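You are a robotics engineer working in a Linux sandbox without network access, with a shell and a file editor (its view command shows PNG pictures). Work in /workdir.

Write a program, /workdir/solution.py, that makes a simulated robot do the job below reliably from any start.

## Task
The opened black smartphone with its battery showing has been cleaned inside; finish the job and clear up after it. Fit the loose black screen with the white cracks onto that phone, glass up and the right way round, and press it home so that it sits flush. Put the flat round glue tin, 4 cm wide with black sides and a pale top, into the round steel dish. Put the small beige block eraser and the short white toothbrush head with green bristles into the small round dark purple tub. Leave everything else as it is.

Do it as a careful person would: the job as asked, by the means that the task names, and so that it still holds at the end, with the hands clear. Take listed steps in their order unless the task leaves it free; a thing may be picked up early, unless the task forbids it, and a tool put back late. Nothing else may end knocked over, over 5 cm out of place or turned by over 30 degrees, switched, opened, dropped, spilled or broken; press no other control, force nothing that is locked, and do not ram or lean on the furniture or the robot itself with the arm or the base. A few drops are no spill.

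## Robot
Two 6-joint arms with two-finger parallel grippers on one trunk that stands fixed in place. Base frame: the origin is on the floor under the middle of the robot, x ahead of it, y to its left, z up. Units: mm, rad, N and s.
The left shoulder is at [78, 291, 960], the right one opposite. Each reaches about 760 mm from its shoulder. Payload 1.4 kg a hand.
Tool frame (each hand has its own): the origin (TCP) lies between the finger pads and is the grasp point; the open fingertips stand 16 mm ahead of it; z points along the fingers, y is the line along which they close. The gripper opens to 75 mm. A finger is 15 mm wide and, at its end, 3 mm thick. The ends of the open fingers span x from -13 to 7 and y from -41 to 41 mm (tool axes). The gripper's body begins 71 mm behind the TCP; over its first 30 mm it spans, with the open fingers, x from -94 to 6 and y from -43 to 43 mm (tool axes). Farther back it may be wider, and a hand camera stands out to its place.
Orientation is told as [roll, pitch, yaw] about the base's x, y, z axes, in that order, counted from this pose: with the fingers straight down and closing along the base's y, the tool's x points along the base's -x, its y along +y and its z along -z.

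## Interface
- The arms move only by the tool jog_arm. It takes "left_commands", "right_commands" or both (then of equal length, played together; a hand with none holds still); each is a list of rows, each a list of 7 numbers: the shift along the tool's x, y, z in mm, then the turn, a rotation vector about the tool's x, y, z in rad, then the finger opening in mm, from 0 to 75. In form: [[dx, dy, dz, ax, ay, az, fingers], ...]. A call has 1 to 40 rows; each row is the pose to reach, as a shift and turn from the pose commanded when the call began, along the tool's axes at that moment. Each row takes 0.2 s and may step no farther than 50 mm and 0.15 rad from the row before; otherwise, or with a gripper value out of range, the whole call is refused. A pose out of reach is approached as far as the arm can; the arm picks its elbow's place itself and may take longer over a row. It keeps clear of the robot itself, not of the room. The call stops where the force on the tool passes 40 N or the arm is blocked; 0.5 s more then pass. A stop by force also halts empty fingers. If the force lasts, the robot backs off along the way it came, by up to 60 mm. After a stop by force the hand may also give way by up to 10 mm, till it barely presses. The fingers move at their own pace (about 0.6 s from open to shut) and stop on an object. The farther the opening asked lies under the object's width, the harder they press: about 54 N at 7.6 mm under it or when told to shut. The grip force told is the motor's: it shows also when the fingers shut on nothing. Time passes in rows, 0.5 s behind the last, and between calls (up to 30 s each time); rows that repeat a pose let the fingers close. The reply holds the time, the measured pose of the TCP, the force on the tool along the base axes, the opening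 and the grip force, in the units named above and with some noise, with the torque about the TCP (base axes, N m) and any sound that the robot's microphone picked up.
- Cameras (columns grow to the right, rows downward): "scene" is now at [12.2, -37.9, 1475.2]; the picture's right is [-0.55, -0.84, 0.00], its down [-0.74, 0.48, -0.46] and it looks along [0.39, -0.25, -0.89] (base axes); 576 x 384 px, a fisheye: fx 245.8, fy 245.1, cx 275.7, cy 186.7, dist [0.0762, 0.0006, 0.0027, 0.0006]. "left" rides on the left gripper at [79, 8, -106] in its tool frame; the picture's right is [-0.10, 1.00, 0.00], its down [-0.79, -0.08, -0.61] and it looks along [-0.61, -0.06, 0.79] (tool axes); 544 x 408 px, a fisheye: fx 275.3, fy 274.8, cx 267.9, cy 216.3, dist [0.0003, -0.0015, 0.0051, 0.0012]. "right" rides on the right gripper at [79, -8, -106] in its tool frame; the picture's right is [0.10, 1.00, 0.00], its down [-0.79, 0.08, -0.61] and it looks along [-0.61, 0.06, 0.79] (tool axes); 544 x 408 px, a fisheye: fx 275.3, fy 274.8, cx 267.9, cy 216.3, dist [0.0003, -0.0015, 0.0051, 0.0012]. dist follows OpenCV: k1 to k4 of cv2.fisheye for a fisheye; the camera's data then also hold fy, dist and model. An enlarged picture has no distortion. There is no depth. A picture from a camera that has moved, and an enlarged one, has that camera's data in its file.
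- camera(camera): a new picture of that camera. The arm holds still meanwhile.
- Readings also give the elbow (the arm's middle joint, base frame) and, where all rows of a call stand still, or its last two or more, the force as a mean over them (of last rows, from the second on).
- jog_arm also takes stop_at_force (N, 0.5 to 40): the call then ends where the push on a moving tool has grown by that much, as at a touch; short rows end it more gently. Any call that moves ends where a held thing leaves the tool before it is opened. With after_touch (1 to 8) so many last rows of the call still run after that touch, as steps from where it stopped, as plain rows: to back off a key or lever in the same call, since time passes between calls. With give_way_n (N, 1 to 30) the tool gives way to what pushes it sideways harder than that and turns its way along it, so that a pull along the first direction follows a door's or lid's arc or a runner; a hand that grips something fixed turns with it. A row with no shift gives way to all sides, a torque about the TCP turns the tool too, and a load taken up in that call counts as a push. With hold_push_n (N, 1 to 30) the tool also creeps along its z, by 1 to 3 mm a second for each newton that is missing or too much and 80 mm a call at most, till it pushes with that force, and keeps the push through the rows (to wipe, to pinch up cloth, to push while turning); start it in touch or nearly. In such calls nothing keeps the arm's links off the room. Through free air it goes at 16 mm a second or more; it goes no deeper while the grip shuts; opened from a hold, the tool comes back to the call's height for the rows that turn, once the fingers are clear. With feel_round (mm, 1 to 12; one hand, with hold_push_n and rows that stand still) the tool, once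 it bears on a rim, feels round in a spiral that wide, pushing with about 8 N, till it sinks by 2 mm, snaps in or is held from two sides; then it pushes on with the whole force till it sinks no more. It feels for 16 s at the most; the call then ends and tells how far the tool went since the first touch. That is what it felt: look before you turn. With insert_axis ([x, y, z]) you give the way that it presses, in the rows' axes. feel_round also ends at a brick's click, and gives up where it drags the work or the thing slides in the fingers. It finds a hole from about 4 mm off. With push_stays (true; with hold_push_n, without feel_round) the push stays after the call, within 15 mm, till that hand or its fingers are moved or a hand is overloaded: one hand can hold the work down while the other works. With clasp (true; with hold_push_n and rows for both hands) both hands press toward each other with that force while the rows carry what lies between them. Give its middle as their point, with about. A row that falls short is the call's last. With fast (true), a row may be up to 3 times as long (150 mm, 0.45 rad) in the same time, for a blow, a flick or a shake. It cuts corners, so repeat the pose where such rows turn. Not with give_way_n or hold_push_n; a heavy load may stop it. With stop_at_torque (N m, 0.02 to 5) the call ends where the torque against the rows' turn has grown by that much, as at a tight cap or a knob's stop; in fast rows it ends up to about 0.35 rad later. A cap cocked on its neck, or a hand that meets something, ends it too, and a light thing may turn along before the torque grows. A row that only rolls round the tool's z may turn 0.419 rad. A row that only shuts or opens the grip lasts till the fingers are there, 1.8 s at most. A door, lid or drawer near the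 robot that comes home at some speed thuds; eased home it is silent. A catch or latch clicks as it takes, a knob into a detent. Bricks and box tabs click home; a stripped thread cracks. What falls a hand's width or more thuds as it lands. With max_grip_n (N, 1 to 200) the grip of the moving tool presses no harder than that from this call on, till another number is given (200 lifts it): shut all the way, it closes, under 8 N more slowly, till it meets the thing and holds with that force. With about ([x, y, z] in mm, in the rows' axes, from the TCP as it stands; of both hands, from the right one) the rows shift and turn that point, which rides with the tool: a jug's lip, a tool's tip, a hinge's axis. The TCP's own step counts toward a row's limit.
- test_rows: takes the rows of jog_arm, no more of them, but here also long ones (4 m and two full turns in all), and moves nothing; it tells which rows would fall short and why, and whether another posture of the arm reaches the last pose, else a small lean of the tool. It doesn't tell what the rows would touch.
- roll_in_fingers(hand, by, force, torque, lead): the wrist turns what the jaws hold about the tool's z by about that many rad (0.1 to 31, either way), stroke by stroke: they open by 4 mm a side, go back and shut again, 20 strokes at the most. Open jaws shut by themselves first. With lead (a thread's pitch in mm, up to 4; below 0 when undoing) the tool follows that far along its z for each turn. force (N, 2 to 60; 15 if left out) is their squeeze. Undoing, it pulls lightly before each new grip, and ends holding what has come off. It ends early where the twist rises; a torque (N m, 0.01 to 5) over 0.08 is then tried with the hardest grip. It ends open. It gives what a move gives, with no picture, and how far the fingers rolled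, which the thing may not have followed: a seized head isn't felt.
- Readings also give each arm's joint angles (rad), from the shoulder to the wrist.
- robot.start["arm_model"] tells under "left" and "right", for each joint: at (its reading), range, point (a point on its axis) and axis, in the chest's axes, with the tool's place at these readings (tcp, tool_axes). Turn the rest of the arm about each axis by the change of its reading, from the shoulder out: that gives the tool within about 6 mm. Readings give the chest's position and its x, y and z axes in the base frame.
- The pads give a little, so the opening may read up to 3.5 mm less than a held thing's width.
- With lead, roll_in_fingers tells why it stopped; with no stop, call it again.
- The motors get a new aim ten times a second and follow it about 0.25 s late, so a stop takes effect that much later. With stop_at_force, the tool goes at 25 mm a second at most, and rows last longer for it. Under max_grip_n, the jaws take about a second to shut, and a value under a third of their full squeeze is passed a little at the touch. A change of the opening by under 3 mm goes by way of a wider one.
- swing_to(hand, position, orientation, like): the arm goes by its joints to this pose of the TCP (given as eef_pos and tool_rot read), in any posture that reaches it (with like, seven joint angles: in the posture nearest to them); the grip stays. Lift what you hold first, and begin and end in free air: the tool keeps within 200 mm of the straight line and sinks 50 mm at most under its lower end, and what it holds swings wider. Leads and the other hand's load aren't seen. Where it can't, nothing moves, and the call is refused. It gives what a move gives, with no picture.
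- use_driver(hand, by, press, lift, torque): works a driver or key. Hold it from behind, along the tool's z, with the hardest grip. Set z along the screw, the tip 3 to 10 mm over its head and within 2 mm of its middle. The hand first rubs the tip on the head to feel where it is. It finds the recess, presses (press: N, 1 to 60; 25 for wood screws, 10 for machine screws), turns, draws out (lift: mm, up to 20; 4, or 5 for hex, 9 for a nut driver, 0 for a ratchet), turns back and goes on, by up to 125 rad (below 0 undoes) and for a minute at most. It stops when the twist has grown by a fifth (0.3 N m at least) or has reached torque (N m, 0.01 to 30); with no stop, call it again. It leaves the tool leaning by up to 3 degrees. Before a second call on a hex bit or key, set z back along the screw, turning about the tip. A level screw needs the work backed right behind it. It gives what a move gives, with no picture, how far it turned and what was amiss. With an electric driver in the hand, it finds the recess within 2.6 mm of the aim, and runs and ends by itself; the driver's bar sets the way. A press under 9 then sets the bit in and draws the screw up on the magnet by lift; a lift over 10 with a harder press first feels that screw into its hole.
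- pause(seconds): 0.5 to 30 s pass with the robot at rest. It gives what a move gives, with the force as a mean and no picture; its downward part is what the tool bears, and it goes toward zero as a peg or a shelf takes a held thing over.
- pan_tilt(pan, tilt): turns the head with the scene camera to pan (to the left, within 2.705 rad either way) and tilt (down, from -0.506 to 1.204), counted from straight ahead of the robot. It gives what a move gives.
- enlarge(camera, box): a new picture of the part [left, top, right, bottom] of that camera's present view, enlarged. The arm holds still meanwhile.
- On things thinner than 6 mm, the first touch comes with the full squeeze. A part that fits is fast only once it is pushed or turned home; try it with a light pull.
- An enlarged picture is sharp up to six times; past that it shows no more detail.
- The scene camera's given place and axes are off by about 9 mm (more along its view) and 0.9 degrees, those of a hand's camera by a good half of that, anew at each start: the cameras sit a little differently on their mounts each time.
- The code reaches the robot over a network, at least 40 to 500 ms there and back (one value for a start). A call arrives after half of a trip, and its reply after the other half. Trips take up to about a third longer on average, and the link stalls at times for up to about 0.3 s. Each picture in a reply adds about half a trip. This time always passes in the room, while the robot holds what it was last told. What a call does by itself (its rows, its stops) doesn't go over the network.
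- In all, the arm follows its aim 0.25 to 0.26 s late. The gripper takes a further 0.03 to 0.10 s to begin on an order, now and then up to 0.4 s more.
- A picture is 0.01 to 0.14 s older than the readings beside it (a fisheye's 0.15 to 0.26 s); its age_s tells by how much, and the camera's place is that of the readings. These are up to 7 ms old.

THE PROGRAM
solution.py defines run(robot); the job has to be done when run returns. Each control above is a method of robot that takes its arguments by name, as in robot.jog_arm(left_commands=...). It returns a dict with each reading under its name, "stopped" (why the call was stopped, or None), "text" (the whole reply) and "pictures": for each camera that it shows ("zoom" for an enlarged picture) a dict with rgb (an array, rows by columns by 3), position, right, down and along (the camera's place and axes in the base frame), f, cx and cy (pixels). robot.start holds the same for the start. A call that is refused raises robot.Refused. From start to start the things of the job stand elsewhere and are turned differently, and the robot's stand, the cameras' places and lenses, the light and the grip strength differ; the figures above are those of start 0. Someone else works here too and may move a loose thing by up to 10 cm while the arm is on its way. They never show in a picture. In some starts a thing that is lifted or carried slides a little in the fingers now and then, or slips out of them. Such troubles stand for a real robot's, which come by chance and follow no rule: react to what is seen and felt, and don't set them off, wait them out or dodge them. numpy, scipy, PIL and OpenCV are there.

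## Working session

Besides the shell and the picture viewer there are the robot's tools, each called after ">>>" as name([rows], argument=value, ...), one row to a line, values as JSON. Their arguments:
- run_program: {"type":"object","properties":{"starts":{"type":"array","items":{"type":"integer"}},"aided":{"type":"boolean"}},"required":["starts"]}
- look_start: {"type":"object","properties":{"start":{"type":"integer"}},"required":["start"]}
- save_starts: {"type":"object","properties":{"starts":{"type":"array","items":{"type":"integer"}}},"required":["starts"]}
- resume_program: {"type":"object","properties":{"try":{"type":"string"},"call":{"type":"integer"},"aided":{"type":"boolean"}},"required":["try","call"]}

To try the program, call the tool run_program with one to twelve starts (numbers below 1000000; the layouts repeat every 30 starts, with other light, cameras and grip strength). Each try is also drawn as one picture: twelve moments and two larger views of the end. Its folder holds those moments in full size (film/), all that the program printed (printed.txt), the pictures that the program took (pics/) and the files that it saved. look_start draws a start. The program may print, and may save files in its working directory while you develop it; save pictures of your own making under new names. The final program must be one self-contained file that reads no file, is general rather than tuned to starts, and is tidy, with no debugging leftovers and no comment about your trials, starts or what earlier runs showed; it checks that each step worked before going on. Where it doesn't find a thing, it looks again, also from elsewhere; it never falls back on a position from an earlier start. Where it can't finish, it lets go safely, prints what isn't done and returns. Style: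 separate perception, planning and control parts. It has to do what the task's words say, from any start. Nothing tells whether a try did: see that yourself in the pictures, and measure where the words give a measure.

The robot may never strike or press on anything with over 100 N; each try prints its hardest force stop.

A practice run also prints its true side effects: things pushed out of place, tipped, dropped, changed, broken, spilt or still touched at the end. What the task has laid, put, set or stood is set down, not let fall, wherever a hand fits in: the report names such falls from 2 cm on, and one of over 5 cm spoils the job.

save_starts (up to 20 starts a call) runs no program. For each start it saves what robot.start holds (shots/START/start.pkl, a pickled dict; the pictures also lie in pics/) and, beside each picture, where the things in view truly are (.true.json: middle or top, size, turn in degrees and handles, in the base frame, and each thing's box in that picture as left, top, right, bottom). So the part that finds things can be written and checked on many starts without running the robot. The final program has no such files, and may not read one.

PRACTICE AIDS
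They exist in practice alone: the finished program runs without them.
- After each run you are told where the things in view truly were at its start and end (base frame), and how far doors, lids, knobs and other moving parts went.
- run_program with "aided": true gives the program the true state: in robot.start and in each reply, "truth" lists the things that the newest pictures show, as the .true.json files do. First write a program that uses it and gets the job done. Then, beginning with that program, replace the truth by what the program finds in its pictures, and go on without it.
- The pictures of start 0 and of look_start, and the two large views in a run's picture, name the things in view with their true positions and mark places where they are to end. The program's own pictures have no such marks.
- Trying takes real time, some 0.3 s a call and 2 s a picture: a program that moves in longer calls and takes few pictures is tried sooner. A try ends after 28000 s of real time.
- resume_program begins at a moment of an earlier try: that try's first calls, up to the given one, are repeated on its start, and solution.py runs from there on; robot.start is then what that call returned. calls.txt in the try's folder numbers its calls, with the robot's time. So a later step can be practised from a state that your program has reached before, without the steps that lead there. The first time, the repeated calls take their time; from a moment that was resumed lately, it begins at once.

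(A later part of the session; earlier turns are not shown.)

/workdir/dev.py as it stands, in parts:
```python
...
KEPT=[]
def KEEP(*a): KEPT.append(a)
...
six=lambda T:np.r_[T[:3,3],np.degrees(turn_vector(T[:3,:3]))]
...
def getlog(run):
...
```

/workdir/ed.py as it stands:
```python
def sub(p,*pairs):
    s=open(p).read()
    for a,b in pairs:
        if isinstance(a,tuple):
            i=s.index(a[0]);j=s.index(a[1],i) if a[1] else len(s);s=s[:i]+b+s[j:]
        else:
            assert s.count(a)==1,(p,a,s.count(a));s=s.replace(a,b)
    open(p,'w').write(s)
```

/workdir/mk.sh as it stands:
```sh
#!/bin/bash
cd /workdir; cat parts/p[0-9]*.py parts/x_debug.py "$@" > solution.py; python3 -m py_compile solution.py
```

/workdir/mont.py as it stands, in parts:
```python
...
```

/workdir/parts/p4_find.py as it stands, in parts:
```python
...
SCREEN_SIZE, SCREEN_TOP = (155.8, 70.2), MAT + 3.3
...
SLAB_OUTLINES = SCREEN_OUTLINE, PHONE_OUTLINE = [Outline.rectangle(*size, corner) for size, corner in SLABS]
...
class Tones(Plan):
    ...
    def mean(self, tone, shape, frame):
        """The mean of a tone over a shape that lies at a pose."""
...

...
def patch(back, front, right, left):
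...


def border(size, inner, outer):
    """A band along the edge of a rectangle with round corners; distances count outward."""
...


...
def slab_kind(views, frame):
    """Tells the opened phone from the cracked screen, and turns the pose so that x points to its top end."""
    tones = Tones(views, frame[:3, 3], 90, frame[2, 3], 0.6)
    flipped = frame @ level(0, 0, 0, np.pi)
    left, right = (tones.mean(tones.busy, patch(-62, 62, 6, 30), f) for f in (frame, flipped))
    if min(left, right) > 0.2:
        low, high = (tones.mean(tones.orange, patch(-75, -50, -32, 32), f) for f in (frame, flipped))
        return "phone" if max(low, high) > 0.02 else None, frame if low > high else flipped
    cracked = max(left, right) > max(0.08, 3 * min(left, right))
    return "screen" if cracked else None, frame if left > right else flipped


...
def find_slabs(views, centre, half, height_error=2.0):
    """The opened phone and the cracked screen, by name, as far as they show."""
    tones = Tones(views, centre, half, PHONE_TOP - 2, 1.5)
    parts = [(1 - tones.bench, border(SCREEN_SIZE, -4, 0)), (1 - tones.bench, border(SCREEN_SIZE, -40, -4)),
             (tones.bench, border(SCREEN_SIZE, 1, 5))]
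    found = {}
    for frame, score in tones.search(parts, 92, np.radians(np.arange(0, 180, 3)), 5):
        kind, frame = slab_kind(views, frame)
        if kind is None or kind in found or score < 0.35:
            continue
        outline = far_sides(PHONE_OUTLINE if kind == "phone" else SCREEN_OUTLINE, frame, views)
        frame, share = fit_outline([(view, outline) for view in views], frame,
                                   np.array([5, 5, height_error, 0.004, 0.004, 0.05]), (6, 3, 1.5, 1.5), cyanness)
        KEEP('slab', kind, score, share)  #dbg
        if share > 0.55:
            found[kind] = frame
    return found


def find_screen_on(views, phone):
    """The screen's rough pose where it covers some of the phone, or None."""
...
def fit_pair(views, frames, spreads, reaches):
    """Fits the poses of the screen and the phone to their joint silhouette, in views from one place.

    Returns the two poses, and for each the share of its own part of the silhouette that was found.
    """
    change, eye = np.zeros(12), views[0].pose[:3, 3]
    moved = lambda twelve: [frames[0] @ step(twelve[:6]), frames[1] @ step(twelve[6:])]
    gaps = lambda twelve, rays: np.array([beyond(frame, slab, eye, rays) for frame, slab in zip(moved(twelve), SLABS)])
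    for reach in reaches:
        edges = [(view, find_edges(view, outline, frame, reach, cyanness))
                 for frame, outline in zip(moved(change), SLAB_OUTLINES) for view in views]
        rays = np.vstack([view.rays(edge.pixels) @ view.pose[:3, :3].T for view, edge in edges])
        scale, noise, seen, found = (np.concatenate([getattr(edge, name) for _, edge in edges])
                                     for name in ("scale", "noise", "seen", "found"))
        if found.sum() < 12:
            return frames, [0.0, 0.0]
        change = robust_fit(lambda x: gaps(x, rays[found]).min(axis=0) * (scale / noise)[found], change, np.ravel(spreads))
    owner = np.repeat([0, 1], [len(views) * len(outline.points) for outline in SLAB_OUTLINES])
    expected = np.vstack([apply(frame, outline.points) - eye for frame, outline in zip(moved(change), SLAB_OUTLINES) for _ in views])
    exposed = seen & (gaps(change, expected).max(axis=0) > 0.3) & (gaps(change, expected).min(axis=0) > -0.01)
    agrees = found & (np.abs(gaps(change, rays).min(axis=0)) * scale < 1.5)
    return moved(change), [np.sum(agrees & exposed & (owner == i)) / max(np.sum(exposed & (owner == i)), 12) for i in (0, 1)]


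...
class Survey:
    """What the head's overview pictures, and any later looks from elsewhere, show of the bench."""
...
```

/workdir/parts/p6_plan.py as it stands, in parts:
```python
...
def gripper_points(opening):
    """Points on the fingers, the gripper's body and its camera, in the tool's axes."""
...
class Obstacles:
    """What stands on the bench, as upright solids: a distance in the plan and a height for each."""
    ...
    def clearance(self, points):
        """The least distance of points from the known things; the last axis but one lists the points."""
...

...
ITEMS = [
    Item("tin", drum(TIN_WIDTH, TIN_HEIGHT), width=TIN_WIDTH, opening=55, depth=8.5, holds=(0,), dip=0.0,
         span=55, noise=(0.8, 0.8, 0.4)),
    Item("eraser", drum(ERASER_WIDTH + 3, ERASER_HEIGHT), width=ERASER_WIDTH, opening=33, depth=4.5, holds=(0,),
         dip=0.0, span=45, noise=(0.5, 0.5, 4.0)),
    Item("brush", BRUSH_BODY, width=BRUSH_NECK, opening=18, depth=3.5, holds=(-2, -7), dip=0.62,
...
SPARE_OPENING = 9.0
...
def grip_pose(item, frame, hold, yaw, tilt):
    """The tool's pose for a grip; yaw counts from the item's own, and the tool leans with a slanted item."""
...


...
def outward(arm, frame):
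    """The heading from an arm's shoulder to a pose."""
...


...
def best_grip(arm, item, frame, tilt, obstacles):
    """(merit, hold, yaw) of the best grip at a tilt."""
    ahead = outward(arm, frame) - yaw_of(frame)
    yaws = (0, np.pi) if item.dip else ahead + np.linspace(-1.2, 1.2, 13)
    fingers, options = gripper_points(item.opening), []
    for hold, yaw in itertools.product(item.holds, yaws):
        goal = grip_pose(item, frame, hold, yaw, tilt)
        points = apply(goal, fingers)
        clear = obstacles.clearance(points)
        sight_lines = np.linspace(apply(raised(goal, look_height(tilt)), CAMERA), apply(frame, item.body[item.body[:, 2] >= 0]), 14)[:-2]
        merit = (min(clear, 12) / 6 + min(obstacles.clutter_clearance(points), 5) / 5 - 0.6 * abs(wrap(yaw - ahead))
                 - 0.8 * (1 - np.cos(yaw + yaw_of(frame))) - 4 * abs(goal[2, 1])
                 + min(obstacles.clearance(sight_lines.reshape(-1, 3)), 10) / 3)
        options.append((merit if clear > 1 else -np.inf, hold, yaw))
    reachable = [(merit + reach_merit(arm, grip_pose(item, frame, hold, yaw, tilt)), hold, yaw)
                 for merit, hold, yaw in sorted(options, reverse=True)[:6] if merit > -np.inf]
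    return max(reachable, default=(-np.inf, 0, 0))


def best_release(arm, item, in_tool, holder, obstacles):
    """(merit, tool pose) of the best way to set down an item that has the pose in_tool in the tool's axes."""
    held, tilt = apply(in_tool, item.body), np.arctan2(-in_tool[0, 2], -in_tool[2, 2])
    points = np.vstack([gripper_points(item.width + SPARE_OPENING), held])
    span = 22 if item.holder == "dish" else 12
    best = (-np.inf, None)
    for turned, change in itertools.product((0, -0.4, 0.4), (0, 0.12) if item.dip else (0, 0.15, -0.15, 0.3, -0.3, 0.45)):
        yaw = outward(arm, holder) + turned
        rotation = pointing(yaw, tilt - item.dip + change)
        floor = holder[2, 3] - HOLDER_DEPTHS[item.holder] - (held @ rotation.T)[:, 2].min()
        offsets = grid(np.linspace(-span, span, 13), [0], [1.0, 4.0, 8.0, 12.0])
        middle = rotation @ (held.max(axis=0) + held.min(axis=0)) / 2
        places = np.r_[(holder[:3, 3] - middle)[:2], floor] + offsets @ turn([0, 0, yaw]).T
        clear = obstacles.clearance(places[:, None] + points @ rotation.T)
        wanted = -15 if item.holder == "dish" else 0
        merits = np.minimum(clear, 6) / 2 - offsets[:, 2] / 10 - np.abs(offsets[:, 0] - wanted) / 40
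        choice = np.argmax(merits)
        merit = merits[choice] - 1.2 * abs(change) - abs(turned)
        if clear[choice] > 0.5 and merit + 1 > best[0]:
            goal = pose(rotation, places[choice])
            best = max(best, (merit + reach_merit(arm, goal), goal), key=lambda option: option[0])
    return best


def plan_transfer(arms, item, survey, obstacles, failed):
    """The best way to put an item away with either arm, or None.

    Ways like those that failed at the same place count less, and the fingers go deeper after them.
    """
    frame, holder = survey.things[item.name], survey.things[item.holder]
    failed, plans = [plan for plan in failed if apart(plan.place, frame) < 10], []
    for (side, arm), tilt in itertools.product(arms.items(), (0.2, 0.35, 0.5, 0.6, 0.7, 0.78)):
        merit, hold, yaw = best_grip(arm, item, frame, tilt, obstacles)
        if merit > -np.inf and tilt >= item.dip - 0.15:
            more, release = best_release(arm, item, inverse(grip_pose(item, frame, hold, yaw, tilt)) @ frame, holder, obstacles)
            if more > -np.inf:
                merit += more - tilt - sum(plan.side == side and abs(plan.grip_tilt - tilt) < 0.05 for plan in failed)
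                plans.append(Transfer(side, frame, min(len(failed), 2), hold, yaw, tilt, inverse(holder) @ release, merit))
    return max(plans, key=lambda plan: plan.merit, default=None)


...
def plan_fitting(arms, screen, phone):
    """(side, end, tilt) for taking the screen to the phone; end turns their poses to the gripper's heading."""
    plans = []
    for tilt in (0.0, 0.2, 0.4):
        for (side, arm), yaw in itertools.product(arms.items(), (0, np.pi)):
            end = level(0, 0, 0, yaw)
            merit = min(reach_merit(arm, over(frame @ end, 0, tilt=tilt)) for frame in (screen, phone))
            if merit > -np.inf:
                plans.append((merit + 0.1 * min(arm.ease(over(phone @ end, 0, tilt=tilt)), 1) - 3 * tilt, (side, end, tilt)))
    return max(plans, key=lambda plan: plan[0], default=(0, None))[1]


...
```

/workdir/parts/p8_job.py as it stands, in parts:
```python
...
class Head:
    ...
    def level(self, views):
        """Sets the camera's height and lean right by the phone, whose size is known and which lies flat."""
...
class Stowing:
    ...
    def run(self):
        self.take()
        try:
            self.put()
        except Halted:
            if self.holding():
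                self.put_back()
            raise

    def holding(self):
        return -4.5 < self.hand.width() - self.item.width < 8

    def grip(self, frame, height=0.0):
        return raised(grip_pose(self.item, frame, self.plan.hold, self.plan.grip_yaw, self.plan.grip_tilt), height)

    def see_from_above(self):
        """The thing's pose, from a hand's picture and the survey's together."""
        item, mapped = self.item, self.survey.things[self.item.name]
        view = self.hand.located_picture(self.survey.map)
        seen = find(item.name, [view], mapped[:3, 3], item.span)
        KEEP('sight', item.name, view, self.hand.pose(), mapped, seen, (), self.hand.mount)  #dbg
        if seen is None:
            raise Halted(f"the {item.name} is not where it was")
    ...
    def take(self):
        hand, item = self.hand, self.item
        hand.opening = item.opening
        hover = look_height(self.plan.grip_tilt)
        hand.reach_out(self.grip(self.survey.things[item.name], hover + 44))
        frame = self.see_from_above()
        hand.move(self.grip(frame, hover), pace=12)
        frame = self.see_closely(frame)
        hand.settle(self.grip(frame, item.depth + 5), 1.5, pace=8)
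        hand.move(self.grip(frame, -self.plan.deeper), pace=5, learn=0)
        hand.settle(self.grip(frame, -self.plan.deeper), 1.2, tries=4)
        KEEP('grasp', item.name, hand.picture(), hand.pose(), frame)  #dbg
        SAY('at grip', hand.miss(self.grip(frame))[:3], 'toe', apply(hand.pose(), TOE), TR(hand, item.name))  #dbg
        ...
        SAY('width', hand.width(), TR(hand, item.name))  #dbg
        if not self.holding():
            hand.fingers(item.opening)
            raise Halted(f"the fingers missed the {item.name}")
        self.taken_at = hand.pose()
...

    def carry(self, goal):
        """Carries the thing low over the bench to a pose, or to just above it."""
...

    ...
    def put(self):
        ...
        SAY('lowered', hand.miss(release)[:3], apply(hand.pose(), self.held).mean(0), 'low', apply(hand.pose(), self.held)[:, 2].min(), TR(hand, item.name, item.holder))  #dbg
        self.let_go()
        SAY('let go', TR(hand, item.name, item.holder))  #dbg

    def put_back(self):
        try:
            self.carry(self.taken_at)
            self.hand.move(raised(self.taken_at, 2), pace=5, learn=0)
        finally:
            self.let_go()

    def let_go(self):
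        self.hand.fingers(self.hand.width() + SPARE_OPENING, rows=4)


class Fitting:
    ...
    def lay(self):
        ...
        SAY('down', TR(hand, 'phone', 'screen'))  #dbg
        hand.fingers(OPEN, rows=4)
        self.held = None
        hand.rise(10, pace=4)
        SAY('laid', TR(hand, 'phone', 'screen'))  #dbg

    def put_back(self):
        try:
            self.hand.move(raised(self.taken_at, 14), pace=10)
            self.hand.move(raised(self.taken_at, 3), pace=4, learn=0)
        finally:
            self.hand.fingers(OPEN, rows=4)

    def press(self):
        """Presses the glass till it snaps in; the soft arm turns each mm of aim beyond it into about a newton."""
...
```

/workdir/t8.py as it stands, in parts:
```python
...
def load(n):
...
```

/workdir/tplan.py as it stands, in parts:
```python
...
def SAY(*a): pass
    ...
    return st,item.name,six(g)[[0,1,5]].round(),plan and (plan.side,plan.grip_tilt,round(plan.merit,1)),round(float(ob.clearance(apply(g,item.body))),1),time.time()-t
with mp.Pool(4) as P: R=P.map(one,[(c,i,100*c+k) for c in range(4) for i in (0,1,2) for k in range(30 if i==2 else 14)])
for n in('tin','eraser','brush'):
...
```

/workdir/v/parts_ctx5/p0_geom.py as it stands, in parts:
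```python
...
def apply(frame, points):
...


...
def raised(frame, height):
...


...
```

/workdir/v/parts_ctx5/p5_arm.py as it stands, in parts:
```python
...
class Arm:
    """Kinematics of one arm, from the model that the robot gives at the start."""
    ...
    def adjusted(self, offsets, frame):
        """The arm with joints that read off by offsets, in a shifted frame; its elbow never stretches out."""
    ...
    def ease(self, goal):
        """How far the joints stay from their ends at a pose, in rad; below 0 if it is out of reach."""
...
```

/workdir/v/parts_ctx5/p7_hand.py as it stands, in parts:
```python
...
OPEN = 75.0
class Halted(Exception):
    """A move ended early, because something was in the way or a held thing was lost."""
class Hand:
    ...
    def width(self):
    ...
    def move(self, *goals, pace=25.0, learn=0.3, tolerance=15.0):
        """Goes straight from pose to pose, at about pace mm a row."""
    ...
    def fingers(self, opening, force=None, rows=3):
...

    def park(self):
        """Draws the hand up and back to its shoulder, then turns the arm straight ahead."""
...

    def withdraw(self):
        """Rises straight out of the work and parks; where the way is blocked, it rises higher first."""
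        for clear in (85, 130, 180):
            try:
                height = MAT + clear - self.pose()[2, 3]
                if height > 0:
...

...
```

View /workdir/v/m.png

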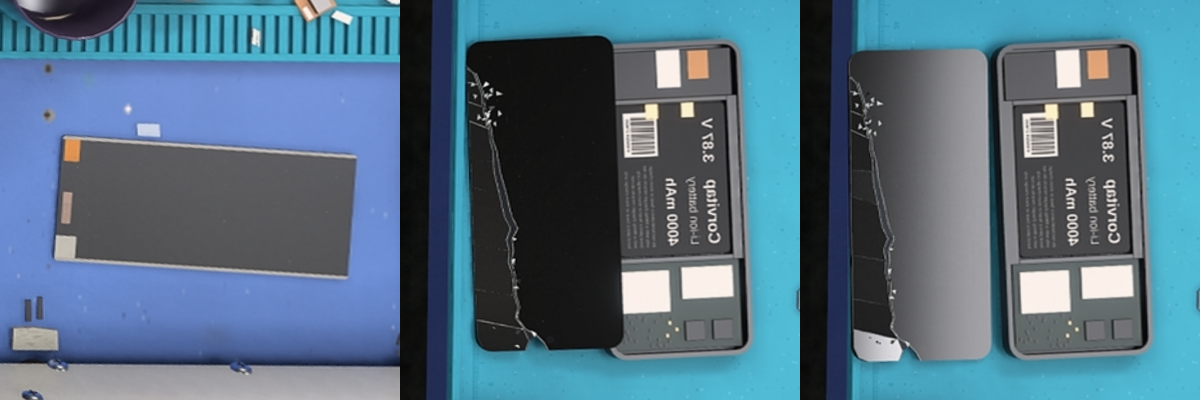

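```bash
cd /workdir && cat > a.py <<'E'
from ed import sub
sub('parts/p4_find.py',
('''    flipped = frame @ level(0, 0, 0, np.pi)
    left, right = (tones.mean(tones.busy, patch(-62, 62, 6, 30), f) for f in (frame, flipped))
''','''    KEEP('kind', frame, tones.mean(tones.bench, border(SCREEN_SIZE, -5, -2), frame))  #dbg
    if tones.mean(tones.bench, border(SCREEN_SIZE, -5, -2), frame) > 0.22:
        return None, frame
    flipped = frame @ level(0, 0, 0, np.pi)
    left, right = (tones.mean(tones.busy, patch(-62, 62, 6, 28), f) for f in (frame, flipped))
    KEEP('kind2', left, right)  #dbg
'''))
sub('parts/p7_hand.py',
('''    def park(self):''','''    def holding(self):
        """Whether the fingers have stopped on something."""
        return self.width() > self.opening + 2.5

    def still_holding(self):
        """The same, once the fingers have had time to close on what may be left between them."""
        self.fingers(self.opening, rows=5)
        return self.holding()

    def let_go(self):
        self.fingers(min(self.width() + SPARE_OPENING, OPEN), rows=4)

    def park(self):'''),
('''        """Rises straight out of the work and parks; where the way is blocked, it rises higher first."""
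        for clear in (85, 130, 180):
            try:
''','''        """Lets go, rises straight out of the work and parks; where the way is blocked, it rises higher first."""
        for clear in (85, 130, 180):
            try:
                if self.holding():
                    self.let_go()
'''))
sub('parts/p8_job.py',
('''            if self.holding():
                self.put_back()
            raise

    def holding(self):
        return -4.5 < self.hand.width() - self.item.width < 8

''','''            if self.hand.still_holding():
                self.put_back()
            raise

'''),
('''        if not self.holding():
            hand.fingers(item.opening)
''','''        if not -4.5 < hand.width() - item.width < 8:
            hand.fingers(item.opening)
'''),
('''        if not self.holding():
            raise Halted(f"the {self.item.name} has slipped out")''','''        if not self.hand.holding():
            raise Halted(f"the {self.item.name} has slipped out")'''),
('''        self.let_go()
        SAY('let go\'''','''        hand.let_go()
        SAY('let go\''''),
('''        try:
            self.carry(self.taken_at)
            self.hand.move(raised(self.taken_at, 2), pace=5, learn=0)
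        finally:
            self.let_go()

    def let_go(self):
        self.hand.fingers(self.hand.width() + SPARE_OPENING, rows=4)
''','''        self.carry(self.taken_at)
        self.hand.move(raised(self.taken_at, 2), pace=5, learn=0)
'''),
('''                if self.holding():
                    self.put_back()''','''                if self.hand.still_holding():
                    self.put_back()'''),
('''    def holding(self):
        return 66 < self.hand.width() < 70.4

''',''),
('''            if not self.holding():
                raise Halted("the screen has''','''            if not hand.holding():
                raise Halted("the screen has'''),
('''            if self.holding():
                return
            if hand.width() < self.NARROW:
                break
''','''            if hand.width() < 66:
                break
            if hand.width() < 70.4:
                return
'''),
('''        try:
            self.hand.move(raised(self.taken_at, 14), pace=10)
            self.hand.move(raised(self.taken_at, 3), pace=4, learn=0)
        finally:
            self.hand.fingers(OPEN, rows=4)
''','''        self.hand.move(raised(self.taken_at, 14), pace=10)
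        self.hand.move(raised(self.taken_at, 3), pace=4, learn=0)
'''),
('''        hand.fingers(OPEN, rows=4)
        self.held = None
''','''        hand.let_go()
        self.held = None
'''))
sub('parts/p6_plan.py',
("merit = merits[choice] - 1.2 * abs(change) - abs(turned)","merit = merits[choice] - 5 * change ** 2 - abs(turned) - 4 * max(item.dip - tilt - 0.15, 0)"),
("if merit > -np.inf and tilt >= item.dip - 0.15:","if merit > -np.inf:"))
E
python3 a.py; ./mk.sh; cat > b.py <<'E'
from dev import *
for run in ('026_start15','026_start1','025_start2','026_start10'):
    L,J=getlog(run)
    for k in [k for k in L if k[0]=='tiles'][:3]:
        KEPT.clear()
        r=find_slabs(k[1],Survey.CENTRE,Survey.HALF)
        if 'phone' in r and 'screen' not in r: r['on']=find_screen_on(k[1],r['phone'])
        print(run,{n:f is not None and six(f)[[0,1,5]].round().astype(int).tolist() for n,f in r.items()},*[('%d,%d:%.2f'%(*a[1][:2,3],a[2]) if a[0]=='kind' else '(%.2f %.2f)'%a[1:]) for a in KEPT if a[0][:4]=='kind'])
E
python3 b.py; sed -i 's/for i in (0,1,2) for k/for i in (2,) for k/; s/mp.Pool(4)/mp.Pool(2)/; s/for n in(.tin.,.eraser.,.brush.)/for n in("brush",)/' tplan.py; python3 tplan.py
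```

```text
026_start15 {'screen': [380, -6, 89], 'phone': [456, -8, 87]} 380,-6:0.02 (0.27 0.00) 456,-9:0.00 (0.56 0.59) 417,34:0.19 (0.32 0.46) 422,-49:0.19 (0.30 0.36) 470,253:0.49
026_start15 {'phone': [456, -8, 87], 'on': [391, -11, 90]} 458,-9:0.00 (0.57 0.61) 392,-12:0.02 (0.33 0.00) 431,-51:0.21 (0.32 0.30) 417,33:0.25 470,253:0.49 390,-10:0.02 (0.33 0.00)
026_start15 {'phone': [456, -8, 87], 'on': [391, -11, 90]} 458,-9:0.00 (0.58 0.61) 392,-12:0.02 (0.33 0.00) 431,-51:0.21 (0.32 0.30) 417,33:0.25 620,-291:0.17 (0.28 0.24) 390,-10:0.02 (0.33 0.00)
026_start1 {'screen': [407, -28, 88], 'phone': [483, -33, 86]} 405,-28:0.02 (0.28 0.00) 483,-33:0.00 (0.51 0.57) 447,12:0.10 (0.29 0.45) 446,-69:0.16 (0.33 0.34) 501,229:0.48
026_start1 {'screen': [480, -32, 86]} 485,-33:0.00 (0.31 0.00) 501,229:0.48 645,-321:0.31 483,-69:0.30 488,3:0.30
026_start1 {'screen': [480, -32, 86]} 485,-33:0.00 (0.31 0.00) 501,229:0.48 645,-321:0.30 483,-69:0.30 488,3:0.30
025_start2 {'screen': [343, -39, 88], 'phone': [420, -44, 86]} 342,-37:0.03 (0.39 0.00) 419,-43:0.00 (0.50 0.54) 384,0:0.08 (0.29 0.46) 440,220:0.46 383,-79:0.17 (0.32 0.33)
025_start2 {'phone': [428, -44, 86], 'screen': [328, -38, 95]} 428,-43:0.00 (0.51 0.57) 326,-36:0.03 (0.39 0.00) 440,220:0.46 728,-265:0.02 (0.23 0.18) 426,-79:0.29
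025_start2 {'screen': [425, -44, 86]} 429,-43:0.00 (0.27 0.00) 440,220:0.46 728,-265:0.02 (0.23 0.18) 426,-79:0.30 758,208:0.17 (0.18 0.04)
026_start10 {'phone': [439, -90, 87], 'screen': [363, -87, 89]} 438,-90:0.00 (0.54 0.57) 362,-85:0.03 (0.35 0.00) 401,-46:0.19 (0.30 0.46) 408,291:0.00 (0.26 0.07) 404,-127:0.18 (0.35 0.33)
026_start10 {'screen': [435, -89, 87]} 440,-90:0.00 (0.31 0.00) 408,291:0.00 (0.26 0.07) 744,-306:0.03 (0.23 0.17) 447,172:0.49 438,-126:0.30
026_start10 {'screen': [435, -89, 87]} 440,-90:0.00 (0.31 0.00) 408,291:0.00 (0.26 0.07) 744,-306:0.03 (0.22 0.17) 447,172:0.49 438,-126:0.30
brush 120 none 4 t 0.5
   15 [484.  79.   6.] 1.9
   15 [589.   9. 112.] 1.4
   11 [429.  93.  73.] 1.6
   10 [ 601.   79. -118.] 7.8
```

```bash
cd /workdir && cat > a.py <<'E'
from ed import sub
sub('parts/p4_find.py',
("    KEEP('kind', frame, tones.mean(tones.bench, border(SCREEN_SIZE, -5, -2), frame))  #dbg\n",""),
("    KEEP('kind2', left, right)  #dbg\n",""),
("if min(left, right) > 0.2:","if min(left, right) > 0.3:"),
("max(0.08, 3 * min(left, right))","max(0.1, 6 * min(left, right))"),
("        if share > 0.55:\n","        if share > 0.7:\n"),
('''    return moved(change), [np.sum(agrees & exposed & (owner == i)) / max(np.sum(exposed & (owner == i)), 12) for i in (0, 1)]
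''','''    at_end = np.concatenate([np.abs(outline.outward[:, 0]) > 0.9 for outline in SLAB_OUTLINES for _ in views])
    share = lambda part: np.sum(agrees & part) / max(part.sum(), 12)
    parts = [exposed & (owner == i) for i in (0, 1)]
    return moved(change), [share(part) * ((part & at_end).sum() < 20 or share(part & at_end) > 0.3) for part in parts]
'''),
("and for each the share of its own part of the silhouette that was found.","and for each the share of its own part of the silhouette that was found;\n    that share is nought if its ends are missing."))
E
python3 a.py; cat > b.py <<'E'
from dev import *
for run in sorted(glob.glob('runs/026*')):
    L,J=getlog(run[5:]);o=[]
    for k in L:
        if k[0]=='see':
            fr,sh=fit_pair(k[1],k[3],k[7],k[8])
            if np.abs(np.array(sh)-k[5]).max()>0.02: o.append((np.round(sh,2),np.round(k[5],2)))
    k=[k for k in L if k[0]=='see'][0]
    print(run,o,[np.round(fit_pair(k[1],[k[3][0]@level(d,0,0),k[3][1]],k[7],k[8])[1],2) for d in (-30,-12,12,30)])
for run,st,x,y,yaw in (('025_start15',15,484,79,6),('025_start15',15,589,9,112),('025_start11',11,429,93,73),('023_start10',10,601,79,-118)):
    L,J=getlog(run);start=pickle.load(open('shots/%d/start.pkl'%st,'rb'))
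    s=Survey([k for k in L if k[0]=='tiles'][1][1])
    arms={h:Arm(start,h).adjusted(np.zeros(6),np.eye(4)) for h in('left','right')}
    s.things.pop('tin');s.things.pop('eraser');ob=Obstacles(s,'brush');g=level(x,y,766.5,np.radians(yaw));item=ITEMS[2]
    for tilt in (0.0,0.2,0.5):
      print(st,tilt,[(hold,int(yw),round(float(ob.clearance(apply(grip_pose(item,g,hold,yw,tilt),gripper_points(18)))),1),[round(a.ease(grip_pose(item,g,hold,yw,tilt)),2) for a in arms.values()]) for hold in(-2,-14) for yw in (0,np.pi)])
E
python3 b.py
```

```text
runs/026_start1 [] [array([0., 1.]), array([0.59, 1.  ]), array([0.61, 1.  ]), array([0., 1.])]
runs/026_start10 [] [array([0.  , 0.92]), array([0.46, 0.92]), array([0.58, 0.92]), array([0.  , 0.92])]
runs/026_start11 [] [array([0., 1.]), array([0.67, 1.  ]), array([0.7, 1. ]), array([0., 1.])]
runs/026_start12 [] [array([0.  , 0.99]), array([0.56, 0.99]), array([0.6 , 0.99]), array([0.  , 0.99])]
runs/026_start14 [] [array([0.  , 0.99]), array([0.59, 0.99]), array([0.6 , 0.99]), array([0.  , 0.99])]
runs/026_start15 [] [array([0., 1.]), array([0.58, 1.  ]), array([0.56, 1.  ]), array([0., 1.])]
15 0.0 [(-2, 0, -3.2, [0.29, -1.0]), (-2, 3, -3.5, [-1.0, -1.0]), (-14, 0, -4.5, [0.4, -1.0]), (-14, 3, -4.8, [-1.0, -1.0])]
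15 0.2 [(-2, 0, -3.4, [0.72, -1.0]), (-2, 3, -2.9, [-1.0, -1.0]), (-14, 0, -4.5, [0.76, -1.0]), (-14, 3, -4.4, [-1.0, -1.0])]
15 0.5 [(-2, 0, -3.6, [1.2, 0.5]), (-2, 3, -2.5, [-1.0, -1.0]), (-14, 0, -5.2, [1.22, 0.6]), (-14, 3, -4.3, [-1.0, -1.0])]
15 0.0 [(-2, 0, -5.2, [-1.0, -1.0]), (-2, 3, -4.7, [-1.0, -1.0]), (-14, 0, -5.4, [-1.0, -1.0]), (-14, 3, -0.7, [-1.0, -1.0])]
15 0.2 [(-2, 0, -5.3, [-1.0, -1.0]), (-2, 3, -5.5, [-1.0, -1.0]), (-14, 0, -1.6, [-1.0, -1.0]), (-14, 3, -3.2, [-1.0, -1.0])]
15 0.5 [(-2, 0, -0.4, [-1.0, -1.0]), (-2, 3, -5.9, [-1.0, -1.0]), (-14, 0, 3.9, [-1.0, -1.0]), (-14, 3, -4.5, [-1.0, -1.0])]
11 0.0 [(-2, 0, -1.0, [0.39, -1.0]), (-2, 3, -1.1, [0.7, -1.0]), (-14, 0, -1.1, [0.36, -1.0]), (-14, 3, -1.5, [0.68, -1.0])]
11 0.2 [(-2, 0, -1.1, [0.3, -1.0]), (-2, 3, -1.3, [0.74, -1.0]), (-14, 0, -1.1, [0.27, 0.16]), (-14, 3, -1.5, [0.77, -1.0])]
11 0.5 [(-2, 0, -1.4, [0.13, 0.85]), (-2, 3, -1.4, [0.62, -1.0]), (-14, 0, -1.2, [0.1, 0.93]), (-14, 3, -1.4, [0.65, -1.0])]
10 0.0 [(-2, 0, -2.0, [-1.0, -1.0]), (-2, 3, 7.8, [-1.0, -1.0]), (-14, 0, 2.1, [-1.0, -1.0]), (-14, 3, 16.3, [-1.0, -1.0])]
10 0.2 [(-2, 0, 3.2, [-1.0, -1.0]), (-2, 3, 1.0, [-1.0, -1.0]), (-14, 0, 8.1, [-1.0, -1.0]), (-14, 3, 8.2, [-1.0, -1.0])]
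10 0.5 [(-2, 0, 10.5, [-1.0, -1.0]), (-2, 3, -4.7, [-1.0, -1.0]), (-14, 0, 17.2, [-1.0, -1.0]), (-14, 3, -0.4, [-1.0, -1.0])]
```

```bash
cd /workdir && cat > a.py <<'E'
from ed import sub
sub('parts/p6_plan.py',
("options.append((merit if clear > 1 else -np.inf, hold, yaw))","options.append((merit - 8 * (clear < 1) if clear > -2.5 else -np.inf, hold, yaw))"))
E
python3 a.py; ./mk.sh; cat > brief.sh <<'E'
#!/bin/bash
# brief.sh run-number: condensed trace
for r in /workdir/runs/$1_start*; do echo "== ${r##*/}"; grep -E '^(calib|HALTED|!!|closing|width|pressed|lowered|close: )' $r/say.txt | grep -v 'held thing left.*\[' | sed -E 's/ (phone|tin|eraser|brush|tub|dish|screen)=.*//; s/\[ +/[/g; s/ +/ /g; s/(calib [0-9.]+).*/\1/; s/(lowered \[[^]]*\]).*/\1/; s/(pressed [0-9]).*/\1/; s/!! [0-9.]+ None//' | cut -c1-70 | tr '\n' '|'; echo; done
E
chmod +x brief.sh
```

```text
(no output)
```

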